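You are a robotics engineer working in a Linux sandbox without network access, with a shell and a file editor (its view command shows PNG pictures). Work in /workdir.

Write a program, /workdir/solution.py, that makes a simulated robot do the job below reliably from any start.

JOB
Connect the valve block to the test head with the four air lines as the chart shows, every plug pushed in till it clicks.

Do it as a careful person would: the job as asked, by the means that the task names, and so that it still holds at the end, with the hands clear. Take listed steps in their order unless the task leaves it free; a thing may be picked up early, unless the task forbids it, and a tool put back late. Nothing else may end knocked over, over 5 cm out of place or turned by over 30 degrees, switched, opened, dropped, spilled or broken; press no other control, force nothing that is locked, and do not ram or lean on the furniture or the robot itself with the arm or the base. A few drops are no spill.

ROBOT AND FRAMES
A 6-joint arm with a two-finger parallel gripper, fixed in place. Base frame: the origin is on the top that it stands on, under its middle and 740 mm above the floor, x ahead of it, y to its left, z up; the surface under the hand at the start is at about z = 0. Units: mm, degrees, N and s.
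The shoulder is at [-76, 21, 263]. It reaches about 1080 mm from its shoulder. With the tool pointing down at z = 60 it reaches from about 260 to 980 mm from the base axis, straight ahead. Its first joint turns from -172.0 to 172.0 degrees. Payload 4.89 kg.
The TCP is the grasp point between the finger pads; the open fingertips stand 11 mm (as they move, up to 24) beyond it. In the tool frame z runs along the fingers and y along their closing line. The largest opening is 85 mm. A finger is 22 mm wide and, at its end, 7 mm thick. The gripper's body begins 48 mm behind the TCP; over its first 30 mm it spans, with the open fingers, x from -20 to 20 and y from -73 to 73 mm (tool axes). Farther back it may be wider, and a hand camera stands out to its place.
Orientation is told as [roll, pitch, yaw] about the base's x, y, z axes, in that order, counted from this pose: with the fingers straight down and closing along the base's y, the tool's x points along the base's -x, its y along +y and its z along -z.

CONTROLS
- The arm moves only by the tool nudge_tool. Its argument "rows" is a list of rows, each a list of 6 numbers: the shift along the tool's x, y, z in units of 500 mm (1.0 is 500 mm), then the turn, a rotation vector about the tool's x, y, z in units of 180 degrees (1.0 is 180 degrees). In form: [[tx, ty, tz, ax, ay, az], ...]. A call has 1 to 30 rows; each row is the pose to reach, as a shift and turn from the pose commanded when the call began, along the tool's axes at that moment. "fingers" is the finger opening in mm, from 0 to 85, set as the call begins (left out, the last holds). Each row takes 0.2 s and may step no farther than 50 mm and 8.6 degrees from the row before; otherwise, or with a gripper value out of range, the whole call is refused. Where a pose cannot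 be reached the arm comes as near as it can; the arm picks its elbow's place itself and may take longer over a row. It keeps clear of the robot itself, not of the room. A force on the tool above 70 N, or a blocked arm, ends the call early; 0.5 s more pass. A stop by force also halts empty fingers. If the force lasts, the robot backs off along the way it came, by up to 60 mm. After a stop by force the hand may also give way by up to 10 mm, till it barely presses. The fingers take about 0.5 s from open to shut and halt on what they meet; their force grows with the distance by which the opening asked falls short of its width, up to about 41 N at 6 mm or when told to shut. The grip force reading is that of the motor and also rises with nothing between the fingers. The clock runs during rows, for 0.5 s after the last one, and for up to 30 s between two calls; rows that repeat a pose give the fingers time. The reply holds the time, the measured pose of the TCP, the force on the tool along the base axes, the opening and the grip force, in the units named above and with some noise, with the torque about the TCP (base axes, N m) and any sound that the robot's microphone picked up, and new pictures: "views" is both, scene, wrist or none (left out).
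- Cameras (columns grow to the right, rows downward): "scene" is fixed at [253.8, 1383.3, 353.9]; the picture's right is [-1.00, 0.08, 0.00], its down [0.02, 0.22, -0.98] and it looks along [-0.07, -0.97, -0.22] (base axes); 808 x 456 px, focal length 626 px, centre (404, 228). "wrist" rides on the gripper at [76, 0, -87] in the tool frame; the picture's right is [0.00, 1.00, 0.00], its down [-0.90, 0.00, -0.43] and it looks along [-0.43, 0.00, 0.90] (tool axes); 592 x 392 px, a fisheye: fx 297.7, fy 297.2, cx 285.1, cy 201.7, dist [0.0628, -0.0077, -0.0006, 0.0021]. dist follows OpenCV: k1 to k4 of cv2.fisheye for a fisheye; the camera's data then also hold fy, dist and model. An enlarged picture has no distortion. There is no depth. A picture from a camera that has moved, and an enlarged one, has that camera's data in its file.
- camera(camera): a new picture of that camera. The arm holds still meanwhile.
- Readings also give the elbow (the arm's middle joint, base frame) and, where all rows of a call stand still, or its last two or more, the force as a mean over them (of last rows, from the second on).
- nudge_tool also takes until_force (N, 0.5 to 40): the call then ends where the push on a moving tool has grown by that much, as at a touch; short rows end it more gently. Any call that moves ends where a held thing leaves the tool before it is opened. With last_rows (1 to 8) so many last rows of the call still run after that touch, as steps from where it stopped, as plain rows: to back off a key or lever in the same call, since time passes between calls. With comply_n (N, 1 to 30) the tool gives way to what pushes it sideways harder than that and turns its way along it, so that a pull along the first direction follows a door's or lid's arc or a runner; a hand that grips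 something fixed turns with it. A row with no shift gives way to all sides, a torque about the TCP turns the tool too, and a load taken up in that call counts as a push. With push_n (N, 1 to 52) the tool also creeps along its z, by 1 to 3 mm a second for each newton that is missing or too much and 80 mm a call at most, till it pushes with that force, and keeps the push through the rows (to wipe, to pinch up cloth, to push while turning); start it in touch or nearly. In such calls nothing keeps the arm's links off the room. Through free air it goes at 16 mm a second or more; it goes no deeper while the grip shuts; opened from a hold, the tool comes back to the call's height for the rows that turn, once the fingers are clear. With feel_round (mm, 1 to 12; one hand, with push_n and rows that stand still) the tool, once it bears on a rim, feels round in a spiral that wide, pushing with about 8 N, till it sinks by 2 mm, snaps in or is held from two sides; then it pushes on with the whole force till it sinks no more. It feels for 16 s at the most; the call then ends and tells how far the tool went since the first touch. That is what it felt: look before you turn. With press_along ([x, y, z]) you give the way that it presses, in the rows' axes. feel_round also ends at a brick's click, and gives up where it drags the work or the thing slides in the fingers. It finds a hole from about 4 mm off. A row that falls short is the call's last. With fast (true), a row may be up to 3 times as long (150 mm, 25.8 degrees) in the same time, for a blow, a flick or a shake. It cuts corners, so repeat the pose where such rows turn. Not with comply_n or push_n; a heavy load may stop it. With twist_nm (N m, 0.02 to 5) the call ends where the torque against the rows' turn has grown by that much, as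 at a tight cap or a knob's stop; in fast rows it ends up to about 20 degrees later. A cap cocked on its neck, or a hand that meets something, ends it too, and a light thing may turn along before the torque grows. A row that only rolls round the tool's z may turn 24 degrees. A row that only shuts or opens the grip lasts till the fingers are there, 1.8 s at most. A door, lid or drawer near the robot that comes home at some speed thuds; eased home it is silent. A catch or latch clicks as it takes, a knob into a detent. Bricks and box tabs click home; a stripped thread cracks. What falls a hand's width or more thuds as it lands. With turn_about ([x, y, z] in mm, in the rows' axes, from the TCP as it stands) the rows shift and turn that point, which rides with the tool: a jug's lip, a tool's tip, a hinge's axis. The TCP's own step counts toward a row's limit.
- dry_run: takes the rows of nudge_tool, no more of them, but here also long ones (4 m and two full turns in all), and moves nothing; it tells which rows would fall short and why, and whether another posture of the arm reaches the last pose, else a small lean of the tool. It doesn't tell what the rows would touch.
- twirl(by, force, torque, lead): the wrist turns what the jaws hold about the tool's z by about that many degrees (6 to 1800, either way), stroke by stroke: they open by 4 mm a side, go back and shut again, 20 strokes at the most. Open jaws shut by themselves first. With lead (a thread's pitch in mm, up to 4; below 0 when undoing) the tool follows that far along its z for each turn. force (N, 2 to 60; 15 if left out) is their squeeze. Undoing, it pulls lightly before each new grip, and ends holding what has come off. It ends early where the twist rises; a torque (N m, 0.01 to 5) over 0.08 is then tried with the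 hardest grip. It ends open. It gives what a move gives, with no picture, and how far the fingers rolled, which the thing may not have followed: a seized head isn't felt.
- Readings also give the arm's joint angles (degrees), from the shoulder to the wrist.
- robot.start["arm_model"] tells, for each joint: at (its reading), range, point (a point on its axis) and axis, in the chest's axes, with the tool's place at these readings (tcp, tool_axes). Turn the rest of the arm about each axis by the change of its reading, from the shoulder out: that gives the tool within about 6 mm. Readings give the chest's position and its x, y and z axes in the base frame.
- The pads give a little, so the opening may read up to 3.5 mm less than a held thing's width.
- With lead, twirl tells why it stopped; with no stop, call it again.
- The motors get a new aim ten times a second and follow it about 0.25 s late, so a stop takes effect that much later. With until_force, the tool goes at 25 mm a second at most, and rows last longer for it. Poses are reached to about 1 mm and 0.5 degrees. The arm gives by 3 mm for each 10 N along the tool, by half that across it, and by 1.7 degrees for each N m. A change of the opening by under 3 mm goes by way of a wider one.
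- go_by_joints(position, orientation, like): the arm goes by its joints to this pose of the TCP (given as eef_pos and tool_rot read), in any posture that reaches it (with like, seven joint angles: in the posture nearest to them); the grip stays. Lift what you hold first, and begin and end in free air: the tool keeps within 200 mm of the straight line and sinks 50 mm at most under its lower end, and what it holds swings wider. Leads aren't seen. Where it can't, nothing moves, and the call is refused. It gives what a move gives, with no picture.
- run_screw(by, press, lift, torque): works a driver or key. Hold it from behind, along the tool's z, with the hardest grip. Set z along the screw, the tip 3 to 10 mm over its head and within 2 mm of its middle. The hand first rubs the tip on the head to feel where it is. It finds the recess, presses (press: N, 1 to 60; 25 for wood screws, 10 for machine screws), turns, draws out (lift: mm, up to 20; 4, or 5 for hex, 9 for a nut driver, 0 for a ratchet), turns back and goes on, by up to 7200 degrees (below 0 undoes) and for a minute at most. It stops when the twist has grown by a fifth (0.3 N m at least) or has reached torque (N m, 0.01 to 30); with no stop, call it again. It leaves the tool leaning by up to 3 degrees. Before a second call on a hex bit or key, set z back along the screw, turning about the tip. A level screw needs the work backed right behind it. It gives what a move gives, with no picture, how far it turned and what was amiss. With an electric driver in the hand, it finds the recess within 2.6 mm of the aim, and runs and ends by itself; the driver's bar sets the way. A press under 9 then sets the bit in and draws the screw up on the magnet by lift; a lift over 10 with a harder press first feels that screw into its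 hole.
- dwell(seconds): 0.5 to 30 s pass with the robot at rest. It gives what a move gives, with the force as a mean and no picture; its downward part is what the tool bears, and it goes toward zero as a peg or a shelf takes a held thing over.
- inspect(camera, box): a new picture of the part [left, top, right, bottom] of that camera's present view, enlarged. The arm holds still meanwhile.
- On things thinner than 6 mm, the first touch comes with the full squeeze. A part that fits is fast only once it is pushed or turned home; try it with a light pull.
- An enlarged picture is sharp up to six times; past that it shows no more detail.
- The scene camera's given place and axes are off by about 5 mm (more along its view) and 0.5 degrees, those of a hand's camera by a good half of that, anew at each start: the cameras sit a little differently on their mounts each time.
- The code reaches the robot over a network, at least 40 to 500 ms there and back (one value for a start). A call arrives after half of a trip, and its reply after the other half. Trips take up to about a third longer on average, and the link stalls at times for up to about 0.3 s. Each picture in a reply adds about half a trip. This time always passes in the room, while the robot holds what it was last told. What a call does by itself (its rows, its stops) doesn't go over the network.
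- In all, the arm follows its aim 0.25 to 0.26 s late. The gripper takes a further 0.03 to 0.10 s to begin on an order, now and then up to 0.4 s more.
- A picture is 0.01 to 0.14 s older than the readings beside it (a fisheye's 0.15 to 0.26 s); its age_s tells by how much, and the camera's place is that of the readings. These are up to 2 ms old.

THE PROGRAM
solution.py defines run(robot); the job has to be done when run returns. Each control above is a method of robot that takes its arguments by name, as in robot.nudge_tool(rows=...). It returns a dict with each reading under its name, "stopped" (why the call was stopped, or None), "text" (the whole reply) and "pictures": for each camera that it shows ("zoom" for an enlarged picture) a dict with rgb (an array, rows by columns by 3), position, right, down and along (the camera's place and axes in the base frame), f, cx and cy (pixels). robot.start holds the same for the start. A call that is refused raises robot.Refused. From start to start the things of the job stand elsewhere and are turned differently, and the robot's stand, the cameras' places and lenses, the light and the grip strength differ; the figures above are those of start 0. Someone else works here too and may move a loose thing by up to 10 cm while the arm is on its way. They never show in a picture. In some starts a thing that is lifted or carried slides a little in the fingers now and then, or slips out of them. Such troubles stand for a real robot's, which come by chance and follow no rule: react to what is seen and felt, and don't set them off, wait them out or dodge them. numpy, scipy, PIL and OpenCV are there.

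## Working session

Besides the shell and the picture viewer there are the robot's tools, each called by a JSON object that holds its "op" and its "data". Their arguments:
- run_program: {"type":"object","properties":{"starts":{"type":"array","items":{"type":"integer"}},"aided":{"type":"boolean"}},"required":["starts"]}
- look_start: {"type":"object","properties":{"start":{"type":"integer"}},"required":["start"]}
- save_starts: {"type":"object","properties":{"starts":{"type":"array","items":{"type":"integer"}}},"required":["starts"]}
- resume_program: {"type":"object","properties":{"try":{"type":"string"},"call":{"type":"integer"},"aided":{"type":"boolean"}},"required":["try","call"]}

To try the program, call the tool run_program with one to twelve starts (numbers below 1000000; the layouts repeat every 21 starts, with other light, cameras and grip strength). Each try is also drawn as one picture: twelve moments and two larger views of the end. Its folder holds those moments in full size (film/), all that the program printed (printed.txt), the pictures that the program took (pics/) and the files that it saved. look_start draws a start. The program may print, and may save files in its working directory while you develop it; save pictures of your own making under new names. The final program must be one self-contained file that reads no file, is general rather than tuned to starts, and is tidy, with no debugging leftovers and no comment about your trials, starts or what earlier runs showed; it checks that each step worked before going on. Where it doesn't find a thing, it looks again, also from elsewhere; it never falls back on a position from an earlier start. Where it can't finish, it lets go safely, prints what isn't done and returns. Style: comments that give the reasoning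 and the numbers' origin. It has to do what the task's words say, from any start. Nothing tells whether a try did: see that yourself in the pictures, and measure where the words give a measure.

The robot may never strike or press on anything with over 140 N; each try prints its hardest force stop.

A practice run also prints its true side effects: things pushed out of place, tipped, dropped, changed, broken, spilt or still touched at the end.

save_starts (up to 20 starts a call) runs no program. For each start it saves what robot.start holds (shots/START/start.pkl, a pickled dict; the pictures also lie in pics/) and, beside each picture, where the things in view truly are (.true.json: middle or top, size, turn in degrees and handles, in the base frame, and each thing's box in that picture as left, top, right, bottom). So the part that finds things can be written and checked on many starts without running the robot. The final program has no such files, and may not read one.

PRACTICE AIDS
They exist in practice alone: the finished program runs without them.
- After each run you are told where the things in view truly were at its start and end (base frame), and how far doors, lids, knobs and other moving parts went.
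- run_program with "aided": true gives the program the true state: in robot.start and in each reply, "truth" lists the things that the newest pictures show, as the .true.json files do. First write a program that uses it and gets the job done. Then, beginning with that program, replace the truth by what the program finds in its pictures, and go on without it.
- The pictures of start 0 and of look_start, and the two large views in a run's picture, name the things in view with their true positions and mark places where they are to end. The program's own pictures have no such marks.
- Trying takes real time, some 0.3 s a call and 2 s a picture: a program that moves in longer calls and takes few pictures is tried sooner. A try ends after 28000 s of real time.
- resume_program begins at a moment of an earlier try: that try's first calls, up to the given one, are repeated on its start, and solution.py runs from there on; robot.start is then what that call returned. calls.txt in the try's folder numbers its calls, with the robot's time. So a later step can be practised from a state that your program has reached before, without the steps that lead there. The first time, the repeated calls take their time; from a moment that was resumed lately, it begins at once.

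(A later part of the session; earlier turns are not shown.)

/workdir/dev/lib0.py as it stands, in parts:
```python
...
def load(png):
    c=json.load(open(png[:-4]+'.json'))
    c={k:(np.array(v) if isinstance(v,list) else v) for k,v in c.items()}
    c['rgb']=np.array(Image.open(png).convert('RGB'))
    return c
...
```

```bash
cd /workdir; ls; ls src dev runs; cat src/p1_base.py
```

```text
dev
pics
runs
shots
solution.py
src
start0
dev:
a.png
base0.py
common.py
dry_rows.pkl
lib0.py
m1.py
m2.py
m3.py
m4.py
m5.py
m6.py
m7.py
m8.py
m9.py
scenes0.png
scenes1.png
scenes2.png
scenes3.png
sh.py
sol.py

runs:
003_start3
004_start3
005_start3
006_start3
007_start0
007_start1
007_start10
007_start2
007_start3
007_start4
007_start5
007_start6
007_start7
007_start8
007_start9
008_start0
008_start3
009_start0
009_start1
009_start14
009_start3
010_start3

src:
p1_base.py
p2_bench.py
"""Connect a valve block to a test head with four air lines, as a chart shows.

The ports are found with the fixed camera and measured with the hand's camera,
the chart is read, and then one plug after the other is looked for, picked up,
measured in the fingers and pushed in till it clicks.  A plug that can't be
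gripped where it lies is first brought into the open by its hose.

Units are mm, degrees and N.  Once the ports are known, all places are in the
bench frame: origin on the table under the leftmost port, x to the right along
the ports, y into the ports, z up.
"""
import itertools

import cv2
import numpy as np
from scipy import ndimage
from scipy.optimize import least_squares, linear_sum_assignment
from scipy.sparse import coo_matrix
from scipy.sparse.csgraph import dijkstra
from scipy.spatial import cKDTree
from scipy.spatial.transform import Rotation

X, Y, Z = np.eye(3)
TOOL_DOWN = np.diag([-1.0, 1.0, -1.0])  # the tool's axes at orientation [0, 0, 0]


class Trouble(Exception):
    """A step that can't be done; the text says which."""


def unit(v):
    v = np.asarray(v, float)
    return v / np.maximum(np.linalg.norm(v, axis=-1, keepdims=True), 1e-9)


def norm(v):
    return np.linalg.norm(v, axis=-1)


def wrap(angle):
    return (angle + 180.0) % 360.0 - 180.0


def turn(axis, angle):
    return Rotation.from_rotvec(np.asarray(axis) * angle, degrees=True).as_matrix()


def turn_between(a, b):
    """The rotation vector (degrees, in a's axes) that takes orientation a to b."""
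    return Rotation.from_matrix(a.T @ b).as_rotvec(degrees=True)


def direction(heading, pitch=0.0):
    h, p = np.radians(heading), np.radians(pitch)
    return np.array([np.cos(h) * np.cos(p), np.sin(h) * np.cos(p), np.sin(p)])


def heading_of(v):
    return np.degrees(np.arctan2(v[1], v[0]))


def pitch_of(v):
    return np.degrees(np.arctan2(v[2], np.hypot(v[0], v[1])))


def hand(heading, lean=0.0, roll=0.0):
    """Tool axes with the camera behind, looking toward `heading`; the fingers
    point `lean` degrees ahead of straight down."""
    angles = [heading, -lean, roll]
    return Rotation.from_euler("ZYX", angles, degrees=True).as_matrix() @ TOOL_DOWN


def hand_angles(R):
    heading, lean, roll = Rotation.from_matrix(R @ TOOL_DOWN).as_euler("ZYX", degrees=True)
    return np.array([heading, -lean, roll])


# ---------------------------------------------------------------- pictures

class View:
    """A picture with its camera's place (pos) and axes (rows right, down, along)."""

    def __init__(self, picture):
        self.rgb = np.asarray(picture["rgb"])
        self.pos = np.array(picture["position"], float)
        self.axes = np.array([picture[k] for k in ("right", "down", "along")], float)
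        self.f = np.array([picture["f"], picture.get("fy", picture["f"])], float)
        self.centre = np.array([picture["cx"], picture["cy"]], float) - 0.5
        self.dist = picture["dist"] if picture.get("model") == "fisheye" else None
        self.size = np.array(self.rgb.shape[1::-1])
        self.hidden = np.zeros(self.rgb.shape[:2], bool)  # covered by the robot

    def moved(self, pos, axes):
        other = object.__new__(View)
        other.__dict__.update(self.__dict__, pos=pos, axes=axes)
        return other

    def corrected(self, error):
        """With the mounting error (shift, rotation vector; camera axes) taken out."""
        return self.moved(self.pos + error[:3] @ self.axes, turn(error[3:], 1).T @ self.axes)

    def in_frame(self, origin, axes):
        return self.moved((self.pos - origin) @ axes, self.axes @ axes)

    def _stretch(self, t):
        k, t2 = self.dist, t * t
        return 1 + t2 * (k[0] + t2 * (k[1] + t2 * (k[2] + t2 * k[3])))

    def project(self, points):
        q = (np.asarray(points, float) - self.pos) @ self.axes.T
        if self.dist is None:
            scale = 1 / np.maximum(q[..., 2], 1e-3)
        else:
            r = np.hypot(q[..., 0], q[..., 1]) + 1e-9
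            t = np.arctan2(r, q[..., 2])
            scale = t * self._stretch(np.minimum(t, 1.4)) / r
        return self.centre + self.f * q[..., :2] * scale[..., None]

    def rays(self, pixels):
        m = (np.asarray(pixels, float) - self.centre) / self.f
        if self.dist is None:
            return unit(np.concatenate([m, np.ones_like(m[..., :1])], -1)) @ self.axes
        r = norm(m)[..., None] + 1e-9
        t = r
        for _ in range(10):
            t = r / self._stretch(t)
        return np.concatenate([m / r * np.sin(t), np.cos(t)], -1) @ self.axes

    def on_plane(self, pixels, offset, normal=Z):
        d = self.rays(pixels)
        return self.pos + d * ((offset - self.pos @ normal) / (d @ normal))[..., None]

    def inside(self, pixels, margin=0):
        return np.all((pixels >= margin) & (pixels <= self.size - 1 - margin), -1)

    def pixel_size(self, points):
        """The width (mm) that one pixel covers at these points."""
        return norm(np.asarray(points) - self.pos) / self.f[0]

    def patch(self, middle, across, up, half, step):
        """The picture's content on a plane, squared up; also each pixel's offsets."""
        a, b = np.meshgrid(np.arange(-half[0], half[0] + 1e-6, step),
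                           -np.arange(-half[1], half[1] + 1e-6, step))
        uv = self.project(middle + a[..., None] * across + b[..., None] * up)
        uv = uv.astype(np.float32)
        image = cv2.remap(self.rgb, uv[..., 0], uv[..., 1], cv2.INTER_CUBIC)
        return image.astype(np.float32), a, b


def sample(image, pixels, order=1):
    coords = [pixels[..., 1].ravel(), pixels[..., 0].ravel()]
    values = ndimage.map_coordinates(image, coords, order=order, mode="nearest")
    return values.reshape(pixels.shape[:-1])


def crossing(origins, rays):
    """The point nearest to all the rays."""
    across = [np.eye(3) - np.outer(d, d) for d in rays]
    return np.linalg.lstsq(sum(across), sum(m @ o for m, o in zip(across, origins)), rcond=None)[0]


# ---------------------------------------------------------------- the arm

class Kinematics:
    """Joint angles for a tool pose, in closed form, from the robot's own arm model.

    It keeps to the posture that the arm starts in: elbow up, wrist outward.
    """

    def __init__(self, start):
        model = start["arm_model"]
        at = np.array(model["point"], float) + start["chest position"]
        axis = np.array(model["axis"], float)
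        tcp = np.array(model["tcp"], float) + start["chest position"]

        def flat(v):
            return norm(v - axis[1] * (v @ axis[1]))

        self.shoulder = np.array([at[0, 0], at[0, 1], at[1, 2]])
        self.upper, self.fore = flat(at[3] - at[1]), flat(at[4] - at[3])
        self.tool = (tcp - at[5]) @ axis[6]
        wrist = tcp - self.tool * axis[6]
        self.offset = (wrist - self.shoulder) @ axis[1]
        self.link = (at[5] - wrist) @ axis[5]
        self.limits = np.array(model["range"], float)

    def solve(self, p, R):
        """The seven joint readings and points along the wrist's housings, or None."""
        wrist = p - self.tool * R[:, 2]
        d = wrist - self.shoulder
        r = np.hypot(d[0], d[1])
        if r < self.offset + 30:
            return None
        q1 = np.arctan2(d[1], d[0]) - np.arcsin(self.offset / r)
        out = np.array([np.cos(q1), np.sin(q1), 0.0])
        left = np.array([-out[1], out[0], 0.0])
        link = unit(np.cross(left, R[:, 2]))
        d = d + self.link * link
        span = np.hypot(d @ out, d[2])
        bend = (span ** 2 - self.upper ** 2 - self.fore ** 2) / (2 * self.upper * self.fore)
        if abs(bend) > 1:
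            return None
        q4 = np.arccos(bend)
        q2 = np.arctan2(d @ out, d[2]) - np.arctan2(self.fore * np.sin(q4), self.upper + self.fore * bend)
        q5 = q2 + q4 - np.arctan2(link[2], -link @ out)
        q6 = np.arccos(np.clip(R[:, 2] @ left, -1, 1))
        q7 = np.arctan2(np.cross(link, R[:, 0]) @ R[:, 2], link @ R[:, 0])
        q = np.degrees([q1, q2, 0.0, q4, q5, q6, q7])
        middle = self.limits.mean(1)
        joint = wrist + self.link * link
        elbow = self.shoulder + self.upper * (np.sin(q2) * out + np.cos(q2) * Z)
        end = joint - self.offset * left
        points = [wrist, joint, joint - 0.5 * self.offset * left, end, 0.7 * end + 0.3 * elbow]
        return middle + wrap(q - middle), np.array(points)


class Arm:
    """The robot, with poses and pictures told in the working frame."""

    def __init__(self, robot):
        self.robot = robot
        self.kinematics = Kinematics(robot.start)
        self.origin, self.axes = np.zeros(3), np.eye(3)
        self.camera_error = np.zeros(6)
        self.heard = []
        self.take(robot.start)
        self.camera_place = (robot.start["pictures"]["wrist"]["position"] - self.p) @ self.R

    def take(self, reply):
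        self.reply = reply
        base = Rotation.from_euler("xyz", reply["tool_rot"], degrees=True).as_matrix()
        self.p = (np.array(reply["eef_pos"]) - self.origin) @ self.axes
        self.R = self.axes.T @ base @ TOOL_DOWN
        self.force = np.array(reply.get("mean force", reply["ft_force"])) @ self.axes
        self.gap = reply["finger_gap"]
        self.joints = np.array(reply["joint angles"])
        self.stopped = reply["stopped"]
        if reply.get("heard"):
            self.heard.append(str(reply["heard"]))

    def set_frame(self, origin, axes):
        self.origin, self.axes = origin, axes
        self.take(dict(self.reply, heard=None))

    def to_base(self, p):
        return self.origin + np.asarray(p) @ self.axes.T

    def from_base(self, p):
        return (np.asarray(p) - self.origin) @ self.axes

    def solve(self, p, R):
        """Joint angles and wrist points of a pose that is clear of all joint stops."""
        found = self.kinematics.solve(self.to_base(p), self.axes @ R)
        if found is None:
            return None
        q, points = found
        # Margins: the model is good to about a degree; a straight elbow or
        # wrist makes the tool's motion jerky.
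        margin = np.array([5, 5, 0, 4, 4, 5, 4])
        low, high = self.kinematics.limits.T
        if np.any(q < low + margin) or np.any(q > high - margin) or q[3] < 18 or not 20 < abs(q[5]) < 160:
            return None
        return q, self.from_base(points)

    @staticmethod
    def between(start, end, step, angle):
        """Evenly spaced poses after `start` up to `end`."""
        (p0, R0), (p1, R1) = start, end
        w = turn_between(R0, R1)
        n = int(max(1, np.ceil(norm(p1 - p0) / step), np.ceil(norm(w) / angle)))
        return [(p0 + (p1 - p0) * k / n, R0 @ turn(w, k / n)) for k in range(1, n + 1)]

    def follow(self, poses, step=45.0, angle=8.0, hold=0, views="none", **options):
        """Go through the poses; False if the robot ended the motion early."""
        path, last = [], (self.p, self.R)
        for pose in poses:
            if norm(pose[0] - last[0]) + norm(turn_between(last[1], pose[1])) > 0.01 or pose is poses[-1]:
                path += self.between(last, pose, step, angle)
            last = pose
        path += [last] * hold
        while path:
            part, path = path[:30], path[30:]
            # A call's first row starts from the pose reached, which may be a
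            # little off the path: lead in from there.
            lead = self.between((self.p, self.R), part[0], 49.0, 8.5)
            part, path = (lead + part[1:])[:30], (lead + part[1:])[30:] + path
            rows = [[*((p - self.p) @ self.R / 500), *(turn_between(self.R, R) / 180)] for p, R in part]
            self.take(self.robot.nudge_tool(rows=np.array(rows).tolist(),
                                            views="none" if path else views, **options))
            if self.stopped:
                return False
        return True

    def go(self, p=None, R=None, **options):
        return self.follow([(self.p if p is None else p, self.R if R is None else R)], **options)

    def go_exactly(self, p, R, within=0.5):
        """Poses are reached to about 1 mm only; small moves take out the rest."""
        for _ in range(4):
            if norm(self.p - p) < within and norm(turn_between(self.R, R)) < 0.7:
                break
            self.go(p, R, hold=1)

    def route(self, start, end, height):
        """Poses from start to end by way of this height, round the robot's base, with
        the hand turning the way that keeps the last joint off its stop."""
        (p0, R0), (p1, R1) = start, end
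        axis = self.from_base(self.kinematics.shoulder) * (1, 1, 0)
        a0, a1 = hand_angles(R0), hand_angles(R1)
        change = wrap(a1 - a0)
        ends = [self.kinematics.solve(self.to_base(p), self.axes @ R) for p, R in (start, end)]
        if all(e is not None for e in ends):
            dq = ends[1][0] - ends[0][0]
            change[0] += 360 * np.round((dq[0] - dq[6] - change[0]) / 360)
        r0, r1 = norm((p0 - axis)[:2]), norm((p1 - axis)[:2])
        b0, swing = heading_of(p0 - axis), wrap(heading_of(p1 - axis) - heading_of(p0 - axis))
        z0, z1 = max(p0[2], height), max(p1[2], height)
        n = int(max(norm(p1 - p0) / 40, norm(change) / 7.5, 1)) + 1
        return [(axis + (r0 + (r1 - r0) * t) * direction(b0 + swing * t) + (z0 + (z1 - z0) * t) * Z,
                 hand(*(a0 + change * t))) for t in np.linspace(0, 1, n + 1)] + [end]

    def route_to(self, p, R, height):
        return self.route((self.p, self.R), (p, R), height)

    def camera_pose(self, place, heading, lean):
        """The tool pose that puts the hand's camera at this place."""
        R = hand(heading, lean)
        return place - R @ self.camera_place, R

    def view(self, picture):
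        return View(picture).corrected(self.camera_error).in_frame(self.origin, self.axes)

    def look(self, poses=(), **options):
        """Go through the poses and take a picture.  The fisheye's pictures are up to
        0.26 s old, hence two rows at rest."""
        poses = list(poses) or [(self.p, self.R)]
        if not self.follow(poses, hold=2, views="wrist", **options):
            self.go(hold=2, views="wrist")
        self.picture = self.reply["pictures"]["wrist"]
        return self.view(self.picture)

    def zoom(self, camera, picture, pixels, margin, least):
        """An enlarged picture of the part of `picture` that holds these pixels."""
        size = np.array(picture["rgb"].shape[1::-1])
        low, high = pixels.min(0) - margin, pixels.max(0) + margin
        half = np.minimum(np.maximum(high - low, least), size) / 2
        middle = np.clip((low + high) / 2, half, size - half)
        box = [int(round(v)) for v in (*(middle - half), *(middle + half))]
        return self.robot.inspect(camera=camera, box=box)["pictures"]["zoom"]
```

```bash
cd /workdir; cat src/p2_bench.py; cat dev/common.py dev/lib0.py dev/sh.py; cat solution.py | head -80
```

```text
# ---------------------------------------------------------------- the ports

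# The hardware, measured from pictures: two blocks side by side, each with four
# ports 40 mm apart and 40 mm above the table; a port is a blue ring.
PORT_X = np.array([0, 40, 80, 120, 230, 270, 310, 350], float)
PORT_Z = 40.0
RING_RADIUS, BORE_RADIUS = 7.7, 4.3
COLOURS = ("red", "yellow", "green", "blue")


def balanced(rgb):
    """The picture with its cast taken out: most of any view is grey bench or wall."""
    image = rgb.astype(np.float32)
    flat = image[::4, ::4].reshape(-1, 3) + 1
    light = flat.sum(1)
    flat = flat[(light > 0.6 * np.percentile(light, 80)) & (flat.max(1) < 250)]
    if len(flat) < 50:
        return image
    cast = np.median(flat / flat.mean(1, keepdims=True), 0)
    return image / np.clip(cast, 0.75, 1.3).astype(np.float32)


def colourfulness(image):
    """For each line colour, how strongly each pixel has it: 0 grey, about 0.5 pure."""
    r, g, b = np.moveaxis(image, -1, 0)
    light = image.max(-1) + 25  # keeps the grain of dark parts from counting
    return {"red": (r - g - 1.0 * np.abs(g - b)) / light,
            "yellow": (np.minimum(g - b, 2.0 * (g - b) - (r - g)) - 2.0 * np.maximum(g - r, 0)) / light,
            "green": np.minimum(g - r, 2.0 * (g - b)) / light,
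            "blue": np.minimum(b - r, 2.0 * (b - g)) / light}


def blue_rings(view):
    """Pixels at the middles of blue rings with a dark hole."""
    blue = colourfulness(balanced(view.rgb))["blue"]
    grey = view.rgb.mean(2)
    found = []
    for level in (0.18, 0.28, 0.38):
        labels, _ = ndimage.label(blue > level, np.ones((3, 3)))
        for k, box in enumerate(ndimage.find_objects(labels)):
            ring = labels[box] == k + 1
            disc = ndimage.binary_fill_holes(ring)
            hole = disc & ~ring
            if hole.sum() < 3 or not 0.04 < hole.sum() / disc.sum() < 0.6 or disc.mean() < 0.5:
                continue
            corner = np.array([box[1].start, box[0].start])
            middle, inner = (np.argwhere(m).mean(0)[::-1] for m in (disc, hole))
            centred = norm(middle - inner) < 0.15 * np.sqrt(disc.sum())
            dark = grey[box][hole].min() < np.median(grey[box][ring])
            if centred and dark and all(norm(corner + middle - f) > 4 for f in found):
                found.append(corner + middle)
    return np.array(found).reshape(-1, 2)


def port_places(bench):
    """The eight ports for bench = (x, y, z of the first port, heading of the row)."""
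    return bench[:3] + PORT_X[:, None] * direction(bench[3])


def match_ports(view, rings):
    """The bench whose row of ports explains most of the rings, or None."""
    rings = rings[view.rays(rings)[:, 2] < -0.05]
    points = view.on_plane(rings, PORT_Z)
    best = (0, 0, None)
    for a, b in itertools.permutations(range(len(rings)), 2):
        along = points[b] - points[a]
        if np.cross(along, points[a] - view.pos)[2] <= 0:  # ports are seen from the front
            continue
        for i, j in itertools.combinations(range(8), 2):
            scale = norm(along) / (PORT_X[j] - PORT_X[i])
            if j - i < 3 or not 0.88 < scale < 1.12:
                continue
            places = points[a] + (PORT_X - PORT_X[i])[:, None] * unit(along) * scale
            miss = norm(view.project(places)[:, None] - rings) * view.pixel_size(places)[:, None]
            hit = miss.min(1) < 3.0
            if (hit.sum(), -miss.min(1)[hit].sum()) > best[:2]:
                guess = np.array([*places[0], heading_of(along)])
                best = (hit.sum(), -miss.min(1)[hit].sum(), (guess, hit, rings[miss.argmin(1)]))
    if best[0] < 6:
        return None
    guess, hit, seen = best[2]

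    def misfit(bench):
        pixels = (view.project(port_places(bench)) - seen)[hit]
        return np.append(pixels.ravel(), (bench[2] - PORT_Z) / 20)

    return least_squares(misfit, guess).x


def find_bench(arm):
    """The row of ports to about 2 cm, from enlarged parts of the fixed camera's view."""
    picture = arm.robot.start["pictures"]["scene"]
    size = np.array(picture["rgb"].shape[1::-1])
    tiles = sorted(itertools.product(np.linspace(0.2, 0.8, 5), repeat=2),
                   key=lambda t: norm(np.array(t) - (0.5, 0.55)))
    for tile in tiles:
        view = View(arm.zoom("scene", picture, size * np.array([tile]), 0, 0.38 * size))
        bench = match_ports(view, blue_rings(view))
        if bench is not None:
            return bench
    return None


def ring_near(view, place, along, reach=4.0):
    """The pixel at the middle of the port ring within `reach` of `place`, or None."""
    step, half = 0.25, RING_RADIUS + 2.5
    corners = place + (half + reach) * np.array([along + Z, along - Z, Z - along, -along - Z])
    if not view.inside(view.project(corners)).all():
        return None
    image, _, _ = view.patch(place, along, Z, (half + reach,) * 2, step)
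    blue = image[..., 2] - image[..., 0]
    grid = np.arange(-half, half + 1e-6, step)
    r = np.hypot(*np.meshgrid(grid, grid))
    model = ((r > BORE_RADIUS) & (r < RING_RADIUS)).astype(np.float32)
    model = cv2.GaussianBlur(model, (0, 0), max(0.9 * view.pixel_size(place), 0.4) / step)
    fit = cv2.matchTemplate(blue, model, cv2.TM_CCOEFF_NORMED)
    j, i = np.unravel_index(fit.argmax(), fit.shape)
    if fit[j, i] < 0.8 or min(i, j) == 0 or max(i, j) == len(fit) - 1:
        return None

    def peak(a, b, c):
        return 0.5 * (a - c) / (a - 2 * b + c)

    right = (i + peak(*fit[j, i - 1:i + 2])) * step - reach
    down = (j + peak(*fit[j - 1:j + 2, i])) * step - reach
    return view.project(place + right * along - down * Z)


def fit_bench(bench, views):
    """The bench and the hand camera's mounting error that best explain the rings in
    these views, and the misfit of each ring in pixels."""
    x = np.concatenate([bench, np.zeros(6)])
    for reach in (8.0, 3.0):
        seen = []
        for view in views:
            for k, place in enumerate(port_places(x[:4])):
                pixel = ring_near(view.corrected(x[4:]), place, direction(x[3]), reach)
                if pixel is not None:
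                    seen.append((view, k, pixel))
        if len(seen) < 4:
            raise Trouble("the hand's camera doesn't see the ports")

        def misfit(x):
            places = port_places(x[:4])
            pixels = [v.corrected(x[4:]).project(places[k]) - pixel for v, k, pixel in seen]
            # The mount is off by about 3 mm and 0.3 degrees; a ring is good to 0.2 pixels.
            return np.concatenate(pixels + [0.2 * x[4:7] / 3.0, 0.2 * x[7:] / 0.3])

        fit = least_squares(misfit, x, loss="soft_l1", f_scale=0.3)
        x = fit.x
    return x[:4], x[4:], norm(fit.fun[:-6].reshape(-1, 2))


def use_bench(arm, bench):
    arm.set_frame(bench[:3] * (1, 1, 0), turn(Z, bench[3]))


def measure_bench(arm, bench):
    """Set up the bench frame to about 0.3 mm and return the ports' height.

    The ports are seen from several sides, which also shows how the hand's camera
    sits on its mount.  The hand stays above anything that may lie on the blocks."""
    use_bench(arm, bench)
    for place, lean in (((175, -340, 290), 35), ((175, -300, 380), 20), ((100, -380, 250), 45)):
        pose = arm.camera_pose(np.array(place, float), 90, lean)
        view = arm.look(arm.route_to(*pose, 380), fingers=85)
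        ends = view.project([(-70, -30, 0), (420, -30, 0), (-70, 30, 80), (420, 30, 80)])
        close = View(arm.zoom("wrist", arm.picture, ends, 0, 100))
        bench = match_ports(close, blue_rings(close))
        if bench is not None:
            break
    else:
        raise Trouble("the hand's camera doesn't find the ports")
    use_bench(arm, bench)
    views = [View(arm.picture)]
    for place, heading, lean in (((330, -230, 210), 125, 35), ((190, -130, 270), 90, 10),
                                 ((175, -280, 190), 90, 45), ((20, -230, 210), 60, 35),
                                 ((60, -200, 220), 90, 30), ((290, -200, 220), 90, 30)):
        pose = arm.camera_pose(np.array(place, float), heading, lean)
        if arm.solve(*pose) is None:
            continue
        arm.look(arm.route_to(*pose, 0))
        views.append(View(arm.picture))
        if len(views) >= 5:
            bench, error, misses = fit_bench(bench, views)
            if (misses < 0.6).sum() >= 20:
                use_bench(arm, bench)
                arm.camera_error = error
                return bench[2]
    raise Trouble("the pictures of the ports don't agree")
import sys, pickle, glob, json, importlib.util
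import numpy as np, cv2
from PIL import Image
from lib0 import sheet
src=''.join(open(f).read() for f in sorted(glob.glob('/workdir/src/p[0-9]*.py')))
open('/workdir/dev/sol.py','w').write(src)
from sol import *
def mk(d):
    v=object.__new__(View); v.__dict__.update(d); return v
def pic(png):
    c=json.load(open(png[:-4]+'.json')); c['rgb']=np.array(Image.open(png).convert('RGB')); return c
import numpy as np, cv2, json, pickle
from PIL import Image
from scipy.spatial.transform import Rotation as Rot
R0=np.diag([-1.,1,-1])
def load(png):
    c=json.load(open(png[:-4]+'.json'))
    c={k:(np.array(v) if isinstance(v,list) else v) for k,v in c.items()}
    c['rgb']=np.array(Image.open(png).convert('RGB'))
    return c
def axes(c): return np.array([c['right'],c['down'],c['along']],float)
def project(c,P):
    q=(np.asarray(P,float)-c['position'])@axes(c).T
    if c.get('model')=='fisheye':
        r=np.hypot(q[...,0],q[...,1])+1e-9; t=np.arctan2(r,q[...,2]); k=c['dist']; t2=t*t
        s=t*(1+t2*(k[0]+t2*(k[1]+t2*(k[2]+t2*k[3]))))/r
    else: s=1/np.maximum(q[...,2],1e-6)
    return np.stack([c['cx']+c['f']*s*q[...,0],c['cy']+c.get('fy',c['f'])*s*q[...,1]],-1)
def rays(c,uv):
    uv=np.asarray(uv,float)
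    x=(uv[...,0]-c['cx'])/c['f']; y=(uv[...,1]-c['cy'])/c.get('fy',c['f'])
    if c.get('model')=='fisheye':
        d=np.hypot(x,y)+1e-9; t=d.copy(); k=c['dist']
        for _ in range(12):
            t2=t*t; t=d/(1+t2*(k[0]+t2*(k[1]+t2*(k[2]+t2*k[3]))))
        v=np.stack([x/d*np.sin(t),y/d*np.sin(t),np.cos(t)],-1)
    else:
        v=np.stack([x,y,np.ones_like(x)],-1); v/=np.linalg.norm(v,axis=-1,keepdims=True)
    return v@axes(c)
def on_plane(c,uv,z):
    d=rays(c,uv); return c['position']+d*((z-c['position'][2])/d[...,2])[...,None]
def tri(obs):
    A=np.zeros((3,3)); b=np.zeros(3)
    for c,uv in obs:
        d=rays(c,uv); M=np.eye(3)-np.outer(d,d); A+=M; b+=M@c['position']
    return np.linalg.solve(A,b)
def sheet(files,out,cols=2,scale=1):
    ims=[np.array(Image.open(f).convert('RGB')) if isinstance(f,str) else f for f in files]
    h=max(i.shape[0] for i in ims); w=max(i.shape[1] for i in ims)
    rows=(len(ims)+cols-1)//cols
    S=np.zeros((rows*h,cols*w,3),np.uint8)
    for k,(i,f) in enumerate(zip(ims,files)):
        i=i.copy()
        if isinstance(f,str): cv2.putText(i,f.split('/')[-1][:-4],(4,16),0,.5,(255,0,255),1)
        S[k//cols*h:k//cols*h+i.shape[0],k%cols*w:k%cols*w+i.shape[1]]=i
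    if scale!=1: S=cv2.resize(S,None,fx=scale,fy=scale,interpolation=cv2.INTER_AREA if scale<1 else cv2.INTER_CUBIC)
    Image.fromarray(S).save(out)
import sys
from lib0 import *
# sh.py out cols tile_w files...
w=int(sys.argv[3]); ims=[]
for f in sys.argv[4:]:
    i=np.array(Image.open(f).convert('RGB')); k=min(w/i.shape[1],w*.7/i.shape[0])
    i=cv2.resize(i,None,fx=k,fy=k,interpolation=cv2.INTER_AREA); cv2.putText(i,f.split('/')[-1][:-4],(4,14),0,.45,(255,0,255),1); ims.append(i)
sheet(ims,sys.argv[1],int(sys.argv[2]))
import numpy as np, time
from scipy.spatial.transform import Rotation as Rot
R0=np.diag([-1.,1,-1])
def tool(heading,lean=0.):
    """stem (-x tool) toward heading; lean>0: fingers point forward"""
    return Rot.from_euler('ZY',[heading,-lean],degrees=True).as_matrix()@R0
class Arm:
    def __init__(s,robot):
        s.robot=robot; s.take(robot.start)
    def take(s,r):
        s.r=r
        if 'eef_pos' in r:
            s.p=np.array(r['eef_pos'],float); s.R=Rot.from_euler('xyz',r['tool_rot'],degrees=True).as_matrix()@R0
        return r
    def show(s,tag=''):
        r=s.r
        print(tag,'t',r['t'],r['eef_pos'],r['tool_rot'],'F',r['ft_force'],'T',r['torque'],'gap',r['finger_gap'],r['grasp_force'],'J',r['joint angles'],r['stopped'],[ (k,r[k]) for k in r if k not in ('t','eef_pos','tool_rot','ft_force','torque','finger_gap','grasp_force','joint angles','stopped','text','pictures','truth','elbow','chest position','chest axes','arm_model')], round(time.time()%10000,1))
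    def go(s,p=None,R=None,step=40,turn=8,hold=0,**kw):
        p=s.p if p is None else np.array(p,float); R=s.R if R is None else R
        while True:
            d=s.R.T@(p-s.p); w=Rot.from_matrix(s.R.T@R).as_rotvec(degrees=True)
            n=int(max(1,np.ceil(np.linalg.norm(d)/step),np.ceil(np.linalg.norm(w)/turn)))
            m=min(n,30-hold)
            rows=[list(d*k/n/500)+list(w*k/n/180) for k in range(1,m+1)]
            rows+=[rows[-1]]*hold
            r=s.take(s.robot.nudge_tool(rows=[[float(a) for a in b] for b in rows],**kw))
            if m==n or r['stopped']: return r
def run(robot):
    a=Arm(robot)
    O=np.array([395.5,-558.8,0]); h=-135.
    D=lambda h:np.array([np.cos(np.radians(h)),np.sin(np.radians(h)),0])
    v=D(h); u=D(h-90); Z=np.array([0,0,1.]); A=np.array([u,v,Z])
    B=lambda x,y,z:O+u*x+v*y+Z*z
    tip=tool(h,22).T@(34*v-21.2*Z)
    for du,dz,dp,dy in ((0,1.5,0,0),(0,2.5,0,0),(0,3.5,0,0),(0,-1.5,0,0),(0,-2.5,0,0),(0,-3.5,0,0),(1.5,0,0,0),(-2.5,0,0,0),(0,0,6,0),(0,0,-5,0),(0,0,0,6),(0,0,12,0)):
        R=tool(h+dy,22+dp); p=B(80+du,-4,40.5+dz)-R@tip
        a.go(p,R,hold=1); a.go(p,R,hold=1)
        t0=A@(a.p+a.R@tip-O)
        a.go(a.p+v*12,step=2,until_force=7,hold=2)
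        print((du,dz,dp,dy),np.round(t0-[80,0,40.5],1),np.round(A@(a.p+a.R@tip-O)-[80,0,40.5],1),np.round(A@a.r.get('mean force',a.r['ft_force']),1),bool(a.r['stopped']),a.r.get('heard'))
        a.go(p,R,step=5)
```

View /workdir/start0/pics/000_scene.png

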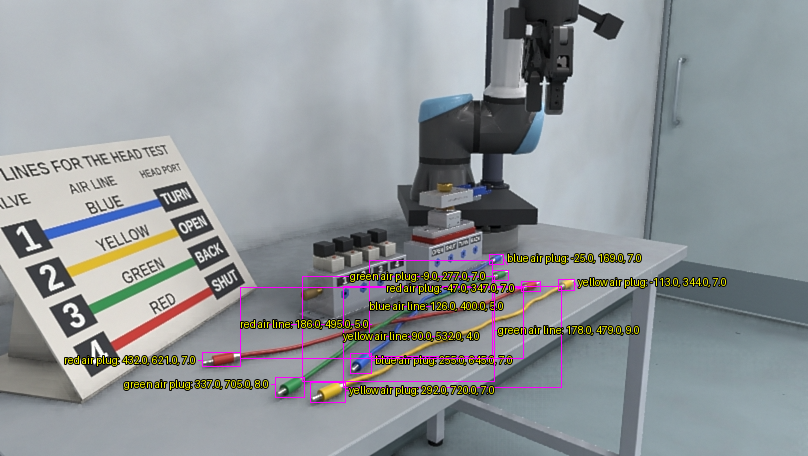

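```bash
cd /workdir; ls runs/008_start3 runs/008_start3/pics; cat dev/m8.py dev/m9.py; cd dev; python3 sh.py a.png 2 700 $(ls ../runs/008_start3/pics/*wrist.png | tail -4)
```

```text
runs/008_start3:
calls.txt
film
film.png
hand.pkl
pics
printed.txt
solution.py
survey.pkl

runs/008_start3/pics:
000_scene.json
000_scene.png
000_wrist.json
000_wrist.png
001_zoom.json
001_zoom.png
002_wrist.json
002_wrist.png
004_zoom.json
004_zoom.png
005_wrist.json
005_wrist.png
006_wrist.json
006_wrist.png
008_wrist.json
008_wrist.png
009_wrist.json
009_wrist.png
010_wrist.json
010_wrist.png
012_wrist.json
012_wrist.png
013_wrist.json
013_wrist.png
016_zoom.json
016_zoom.png
from common import *
d=pickle.load(open('runs/008_start3/hand.pkl','rb')); v=mk(d['view']); p=d['p']; R=d['R']
e=pickle.load(open('runs/008_start3/survey.pkl','rb'))
v=v.corrected(-e['err'])
im,a,b=v.patch(p-60*R[:,2],R[:,1],-R[:,2],(100,100),.3); im=np.clip(im*1.5,0,255).astype(np.uint8).copy()
for k in range(-100,100,20):
    cv2.line(im,(int((k+100)/.3),0),(int((k+100)/.3),700),(255,0,255),1); cv2.putText(im,str(k),(int((k+100)/.3),12),0,.4,(0,0,255))
    cv2.line(im,(0,int((k+100)/.3)),(700,int((k+100)/.3)),(255,0,255),1); cv2.putText(im,str(k-60),(0,int((k+100)/.3)),0,.4,(0,0,255))
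ims=[im]
v=View(pic('shots/3/pics/000_scene.png'))
w=mk(e['views'][2]); w=w.moved(e['origin']+e['axes']@w.pos,w.axes@e['axes'].T)
for vv in (v,w):
  im,a,b=vv.patch(np.array([0,0,88.]),X,Y,(333,333),1); im=np.clip(im*1.5,0,255).astype(np.uint8).copy()
  for k in range(-300,333,100):
    cv2.line(im,(k+333,0),(k+333,700),(255,0,255),1); cv2.putText(im,str(k),(k+333,12),0,.4,(0,0,255))
    cv2.line(im,(0,333-k),(700,333-k),(255,0,255),1); cv2.putText(im,str(k),(0,333-k),0,.4,(0,0,255))
  ims.append(im)
sheet(ims,'dev/a.png',3,.9)
from common import *
import re
rows=[]
for s in (3,0,1,14):
    d=pickle.load(open(f'runs/009_start{s}/dry.pkl','rb')); K=Kinematics(d['start'])
    for poses,text in d['out']:
        m=re.search(r'row ([\d, ]+)\(row (\d+): ([^;]*);',text)
        bad=[int(a) for a in re.findall(r'\d+',m.group(1))] if m else []
        first=bad[0] if bad else 31
        if first<=2: continue
        for k in range(2,min(first,30)+1):
            p,R=poses[k-1]; f=K.solve(p,R)
            if f is None: continue
            rows.append((s,k==first,m.group(3) if m else '',p,R,f[0],k==first-1))
pickle.dump(rows,open('dev/dry_rows.pkl','wb'))
import collections
print(collections.Counter(r[2] for r in rows if r[1]))
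# scatter: q1 against q2 and q4
im=np.full((900,1400,3),255,np.uint8)
for r in sorted(rows,key=lambda r:r[1]):
    q=r[5]; c=(255,0,0) if r[1] and 'body' in r[2] else (0,0,255) if r[1] else (170,170,170)
    cv2.circle(im,(int(q[0]*2.5+400),int(250-q[1]*3)),2,c,-1)
    cv2.circle(im,(int(r[3][0]+800),int(600-r[3][1]*.5)) ,2,c,-1) if r[3][2]<70 else 0
    cv2.circle(im,(int(q[4]*2+100),int(880-(q[3]-90)*4)),2,c,-1)
for a in range(-150,151,30): cv2.putText(im,str(a),(int(a*2.5+400),12),0,.4,(0,0,0))
for a in range(-60,61,20): cv2.putText(im,str(a),(0,250-a*3),0,.4,(0,0,0))
for a in range(90,171,20): cv2.putText(im,str(a),(60,880-(a-90)*4),0,.4,(0,0,0))
for a in range(40,240,30): cv2.putText(im,str(a),(a*2+100,895),0,.4,(0,0,0))
Image.fromarray(im).save('dev/a.png')
```

View /workdir/dev/a.png

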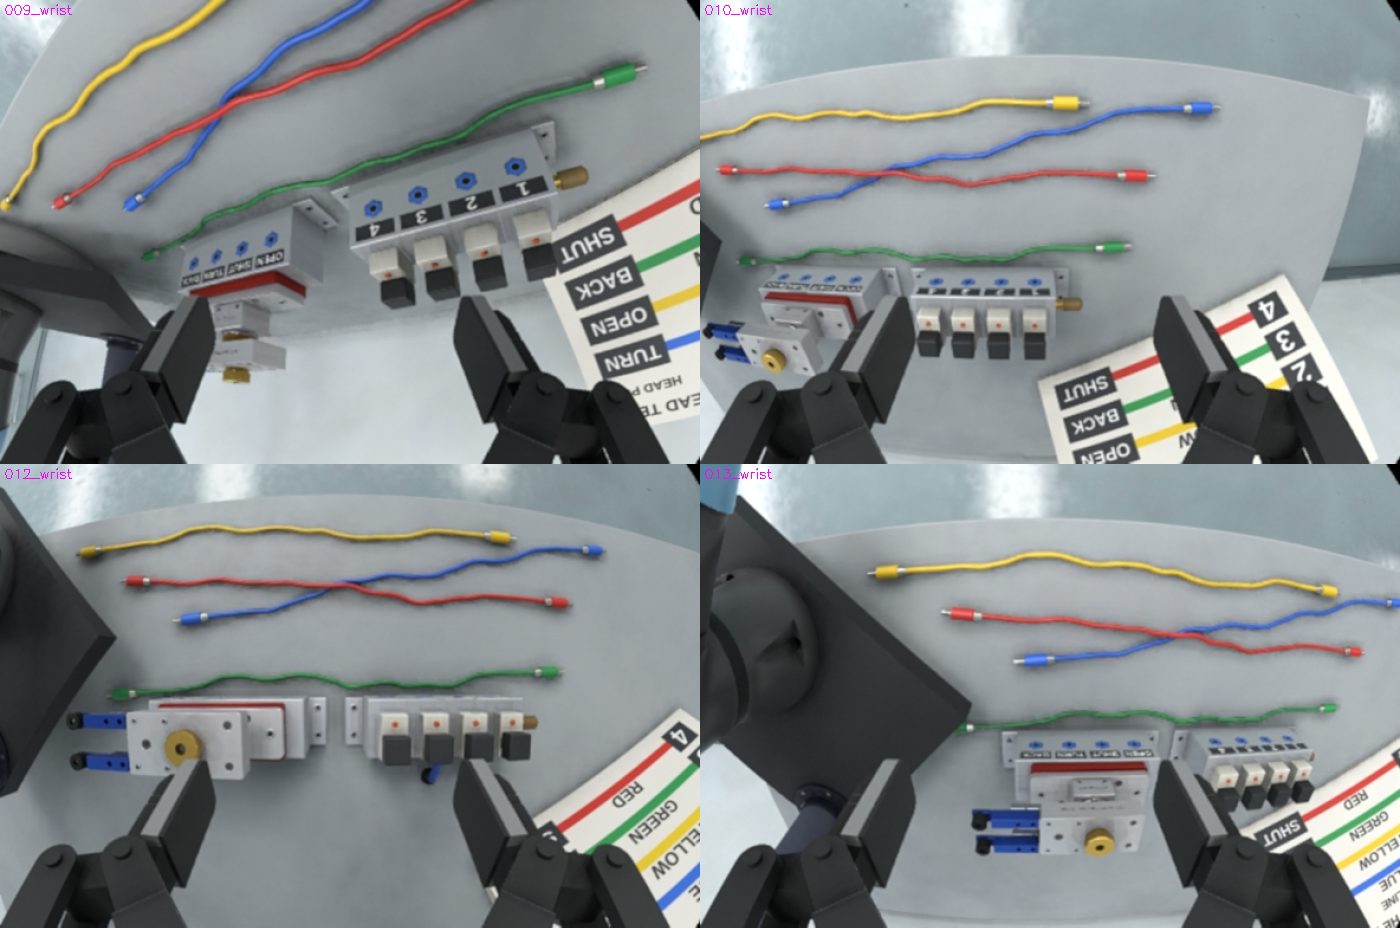

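```bash
cd /workdir; python3 - <<'E'
import pickle,glob,json
s=pickle.load(open('shots/0/start.pkl','rb'))
print(s['arm_model']['range']); print(s.keys())
d=pickle.load(open('runs/009_start3/dry.pkl','rb'))
for p,t in d['out'][:4]: print(t[:600]); print()
for i in range(21):
    for f in sorted(glob.glob(f'shots/{i}/pics/*scene.true.json')):
        t=json.load(open(f)); 
        t=t if isinstance(t,list) else t.get('things',t)
        if i==0: print(t[0])
        print(i,[ (x.get('middle'),x.get('turn',x.get('turned')),x.get('size')) for x in t if 'chart' in x['name']])
E
cd dev; python3 sh.py a.png 1 1400 ../runs/006_start3/film.png
```

```text
[[-170.0, 170.0], [-95.0, 112.0], [0.0, 0.0], [2.0, 164.0], [-66.0, 273.0], [-170.0, 170.0], [-175.0, 175.0]]
dict_keys(['stopped', 'text', 't', 'eef_pos', 'tool_rot', 'ft_force', 'torque', 'finger_gap', 'grasp_force', 'joint angles', 'elbow', 'chest position', 'chest axes', 'pictures', 'arm_model'])
would fall short: row 1, 2, 3, 4, 5, 6, 7, 8, 9, 10, 11, 12, 13, 14, 15, 16, 17, 18, 19, 20, 21, 22, 23, 24, 25, 26, 27, 28, 29, 30 (row 1: the arm would meet the robot's body; short by 132.0 mm and 15.0 degrees; no clear posture reaches the last pose from here)

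would fall short: row 1, 2, 3, 4, 5, 6, 7, 8, 9, 10, 11, 12, 13, 14, 15, 16, 17, 18, 19, 20, 21, 22, 23, 24, 25, 26, 27, 28, 29, 30 (row 1: the arm would meet the robot's body; short by 78.0 mm and 18.0 degrees; no clear posture reaches the last pose from here)

would fall short: row 19, 20, 21, 22, 23, 24, 25, 26, 27, 28, 29, 30 (row 19: the arm would meet the robot's body; short by 5.0 mm and 0.0 degrees; no clear posture reaches the last pose from here)

would fall short: row 19, 20, 21, 22, 23, 24, 25, 26, 27, 28, 29, 30 (row 19: the arm would meet the robot's body; short by 14.0 mm and 0.0 degrees; no clear posture reaches the last pose from here)

{'name': 'blue air line', 'centre': [126.0, 400.0, 5.0], 'corners': [[-12.0, 186.0, 7.0], [-12.0, 186.0, 7.0], [245.0, 626.0, 7.0], [245.0, 626.0, 7.0]], 'top_z': 10.0, 'box': [369, 260, 492, 356]}
0 []
1 []
2 []
3 []
4 []
5 []
6 []
7 []
8 []
9 []
10 []
11 [(None, None, [420.0, 193.0, 265.0])]
12 []
13 []
14 []
15 [(None, None, [420.0, 193.0, 265.0])]
16 []
17 []
18 []
19 []
20 []
```

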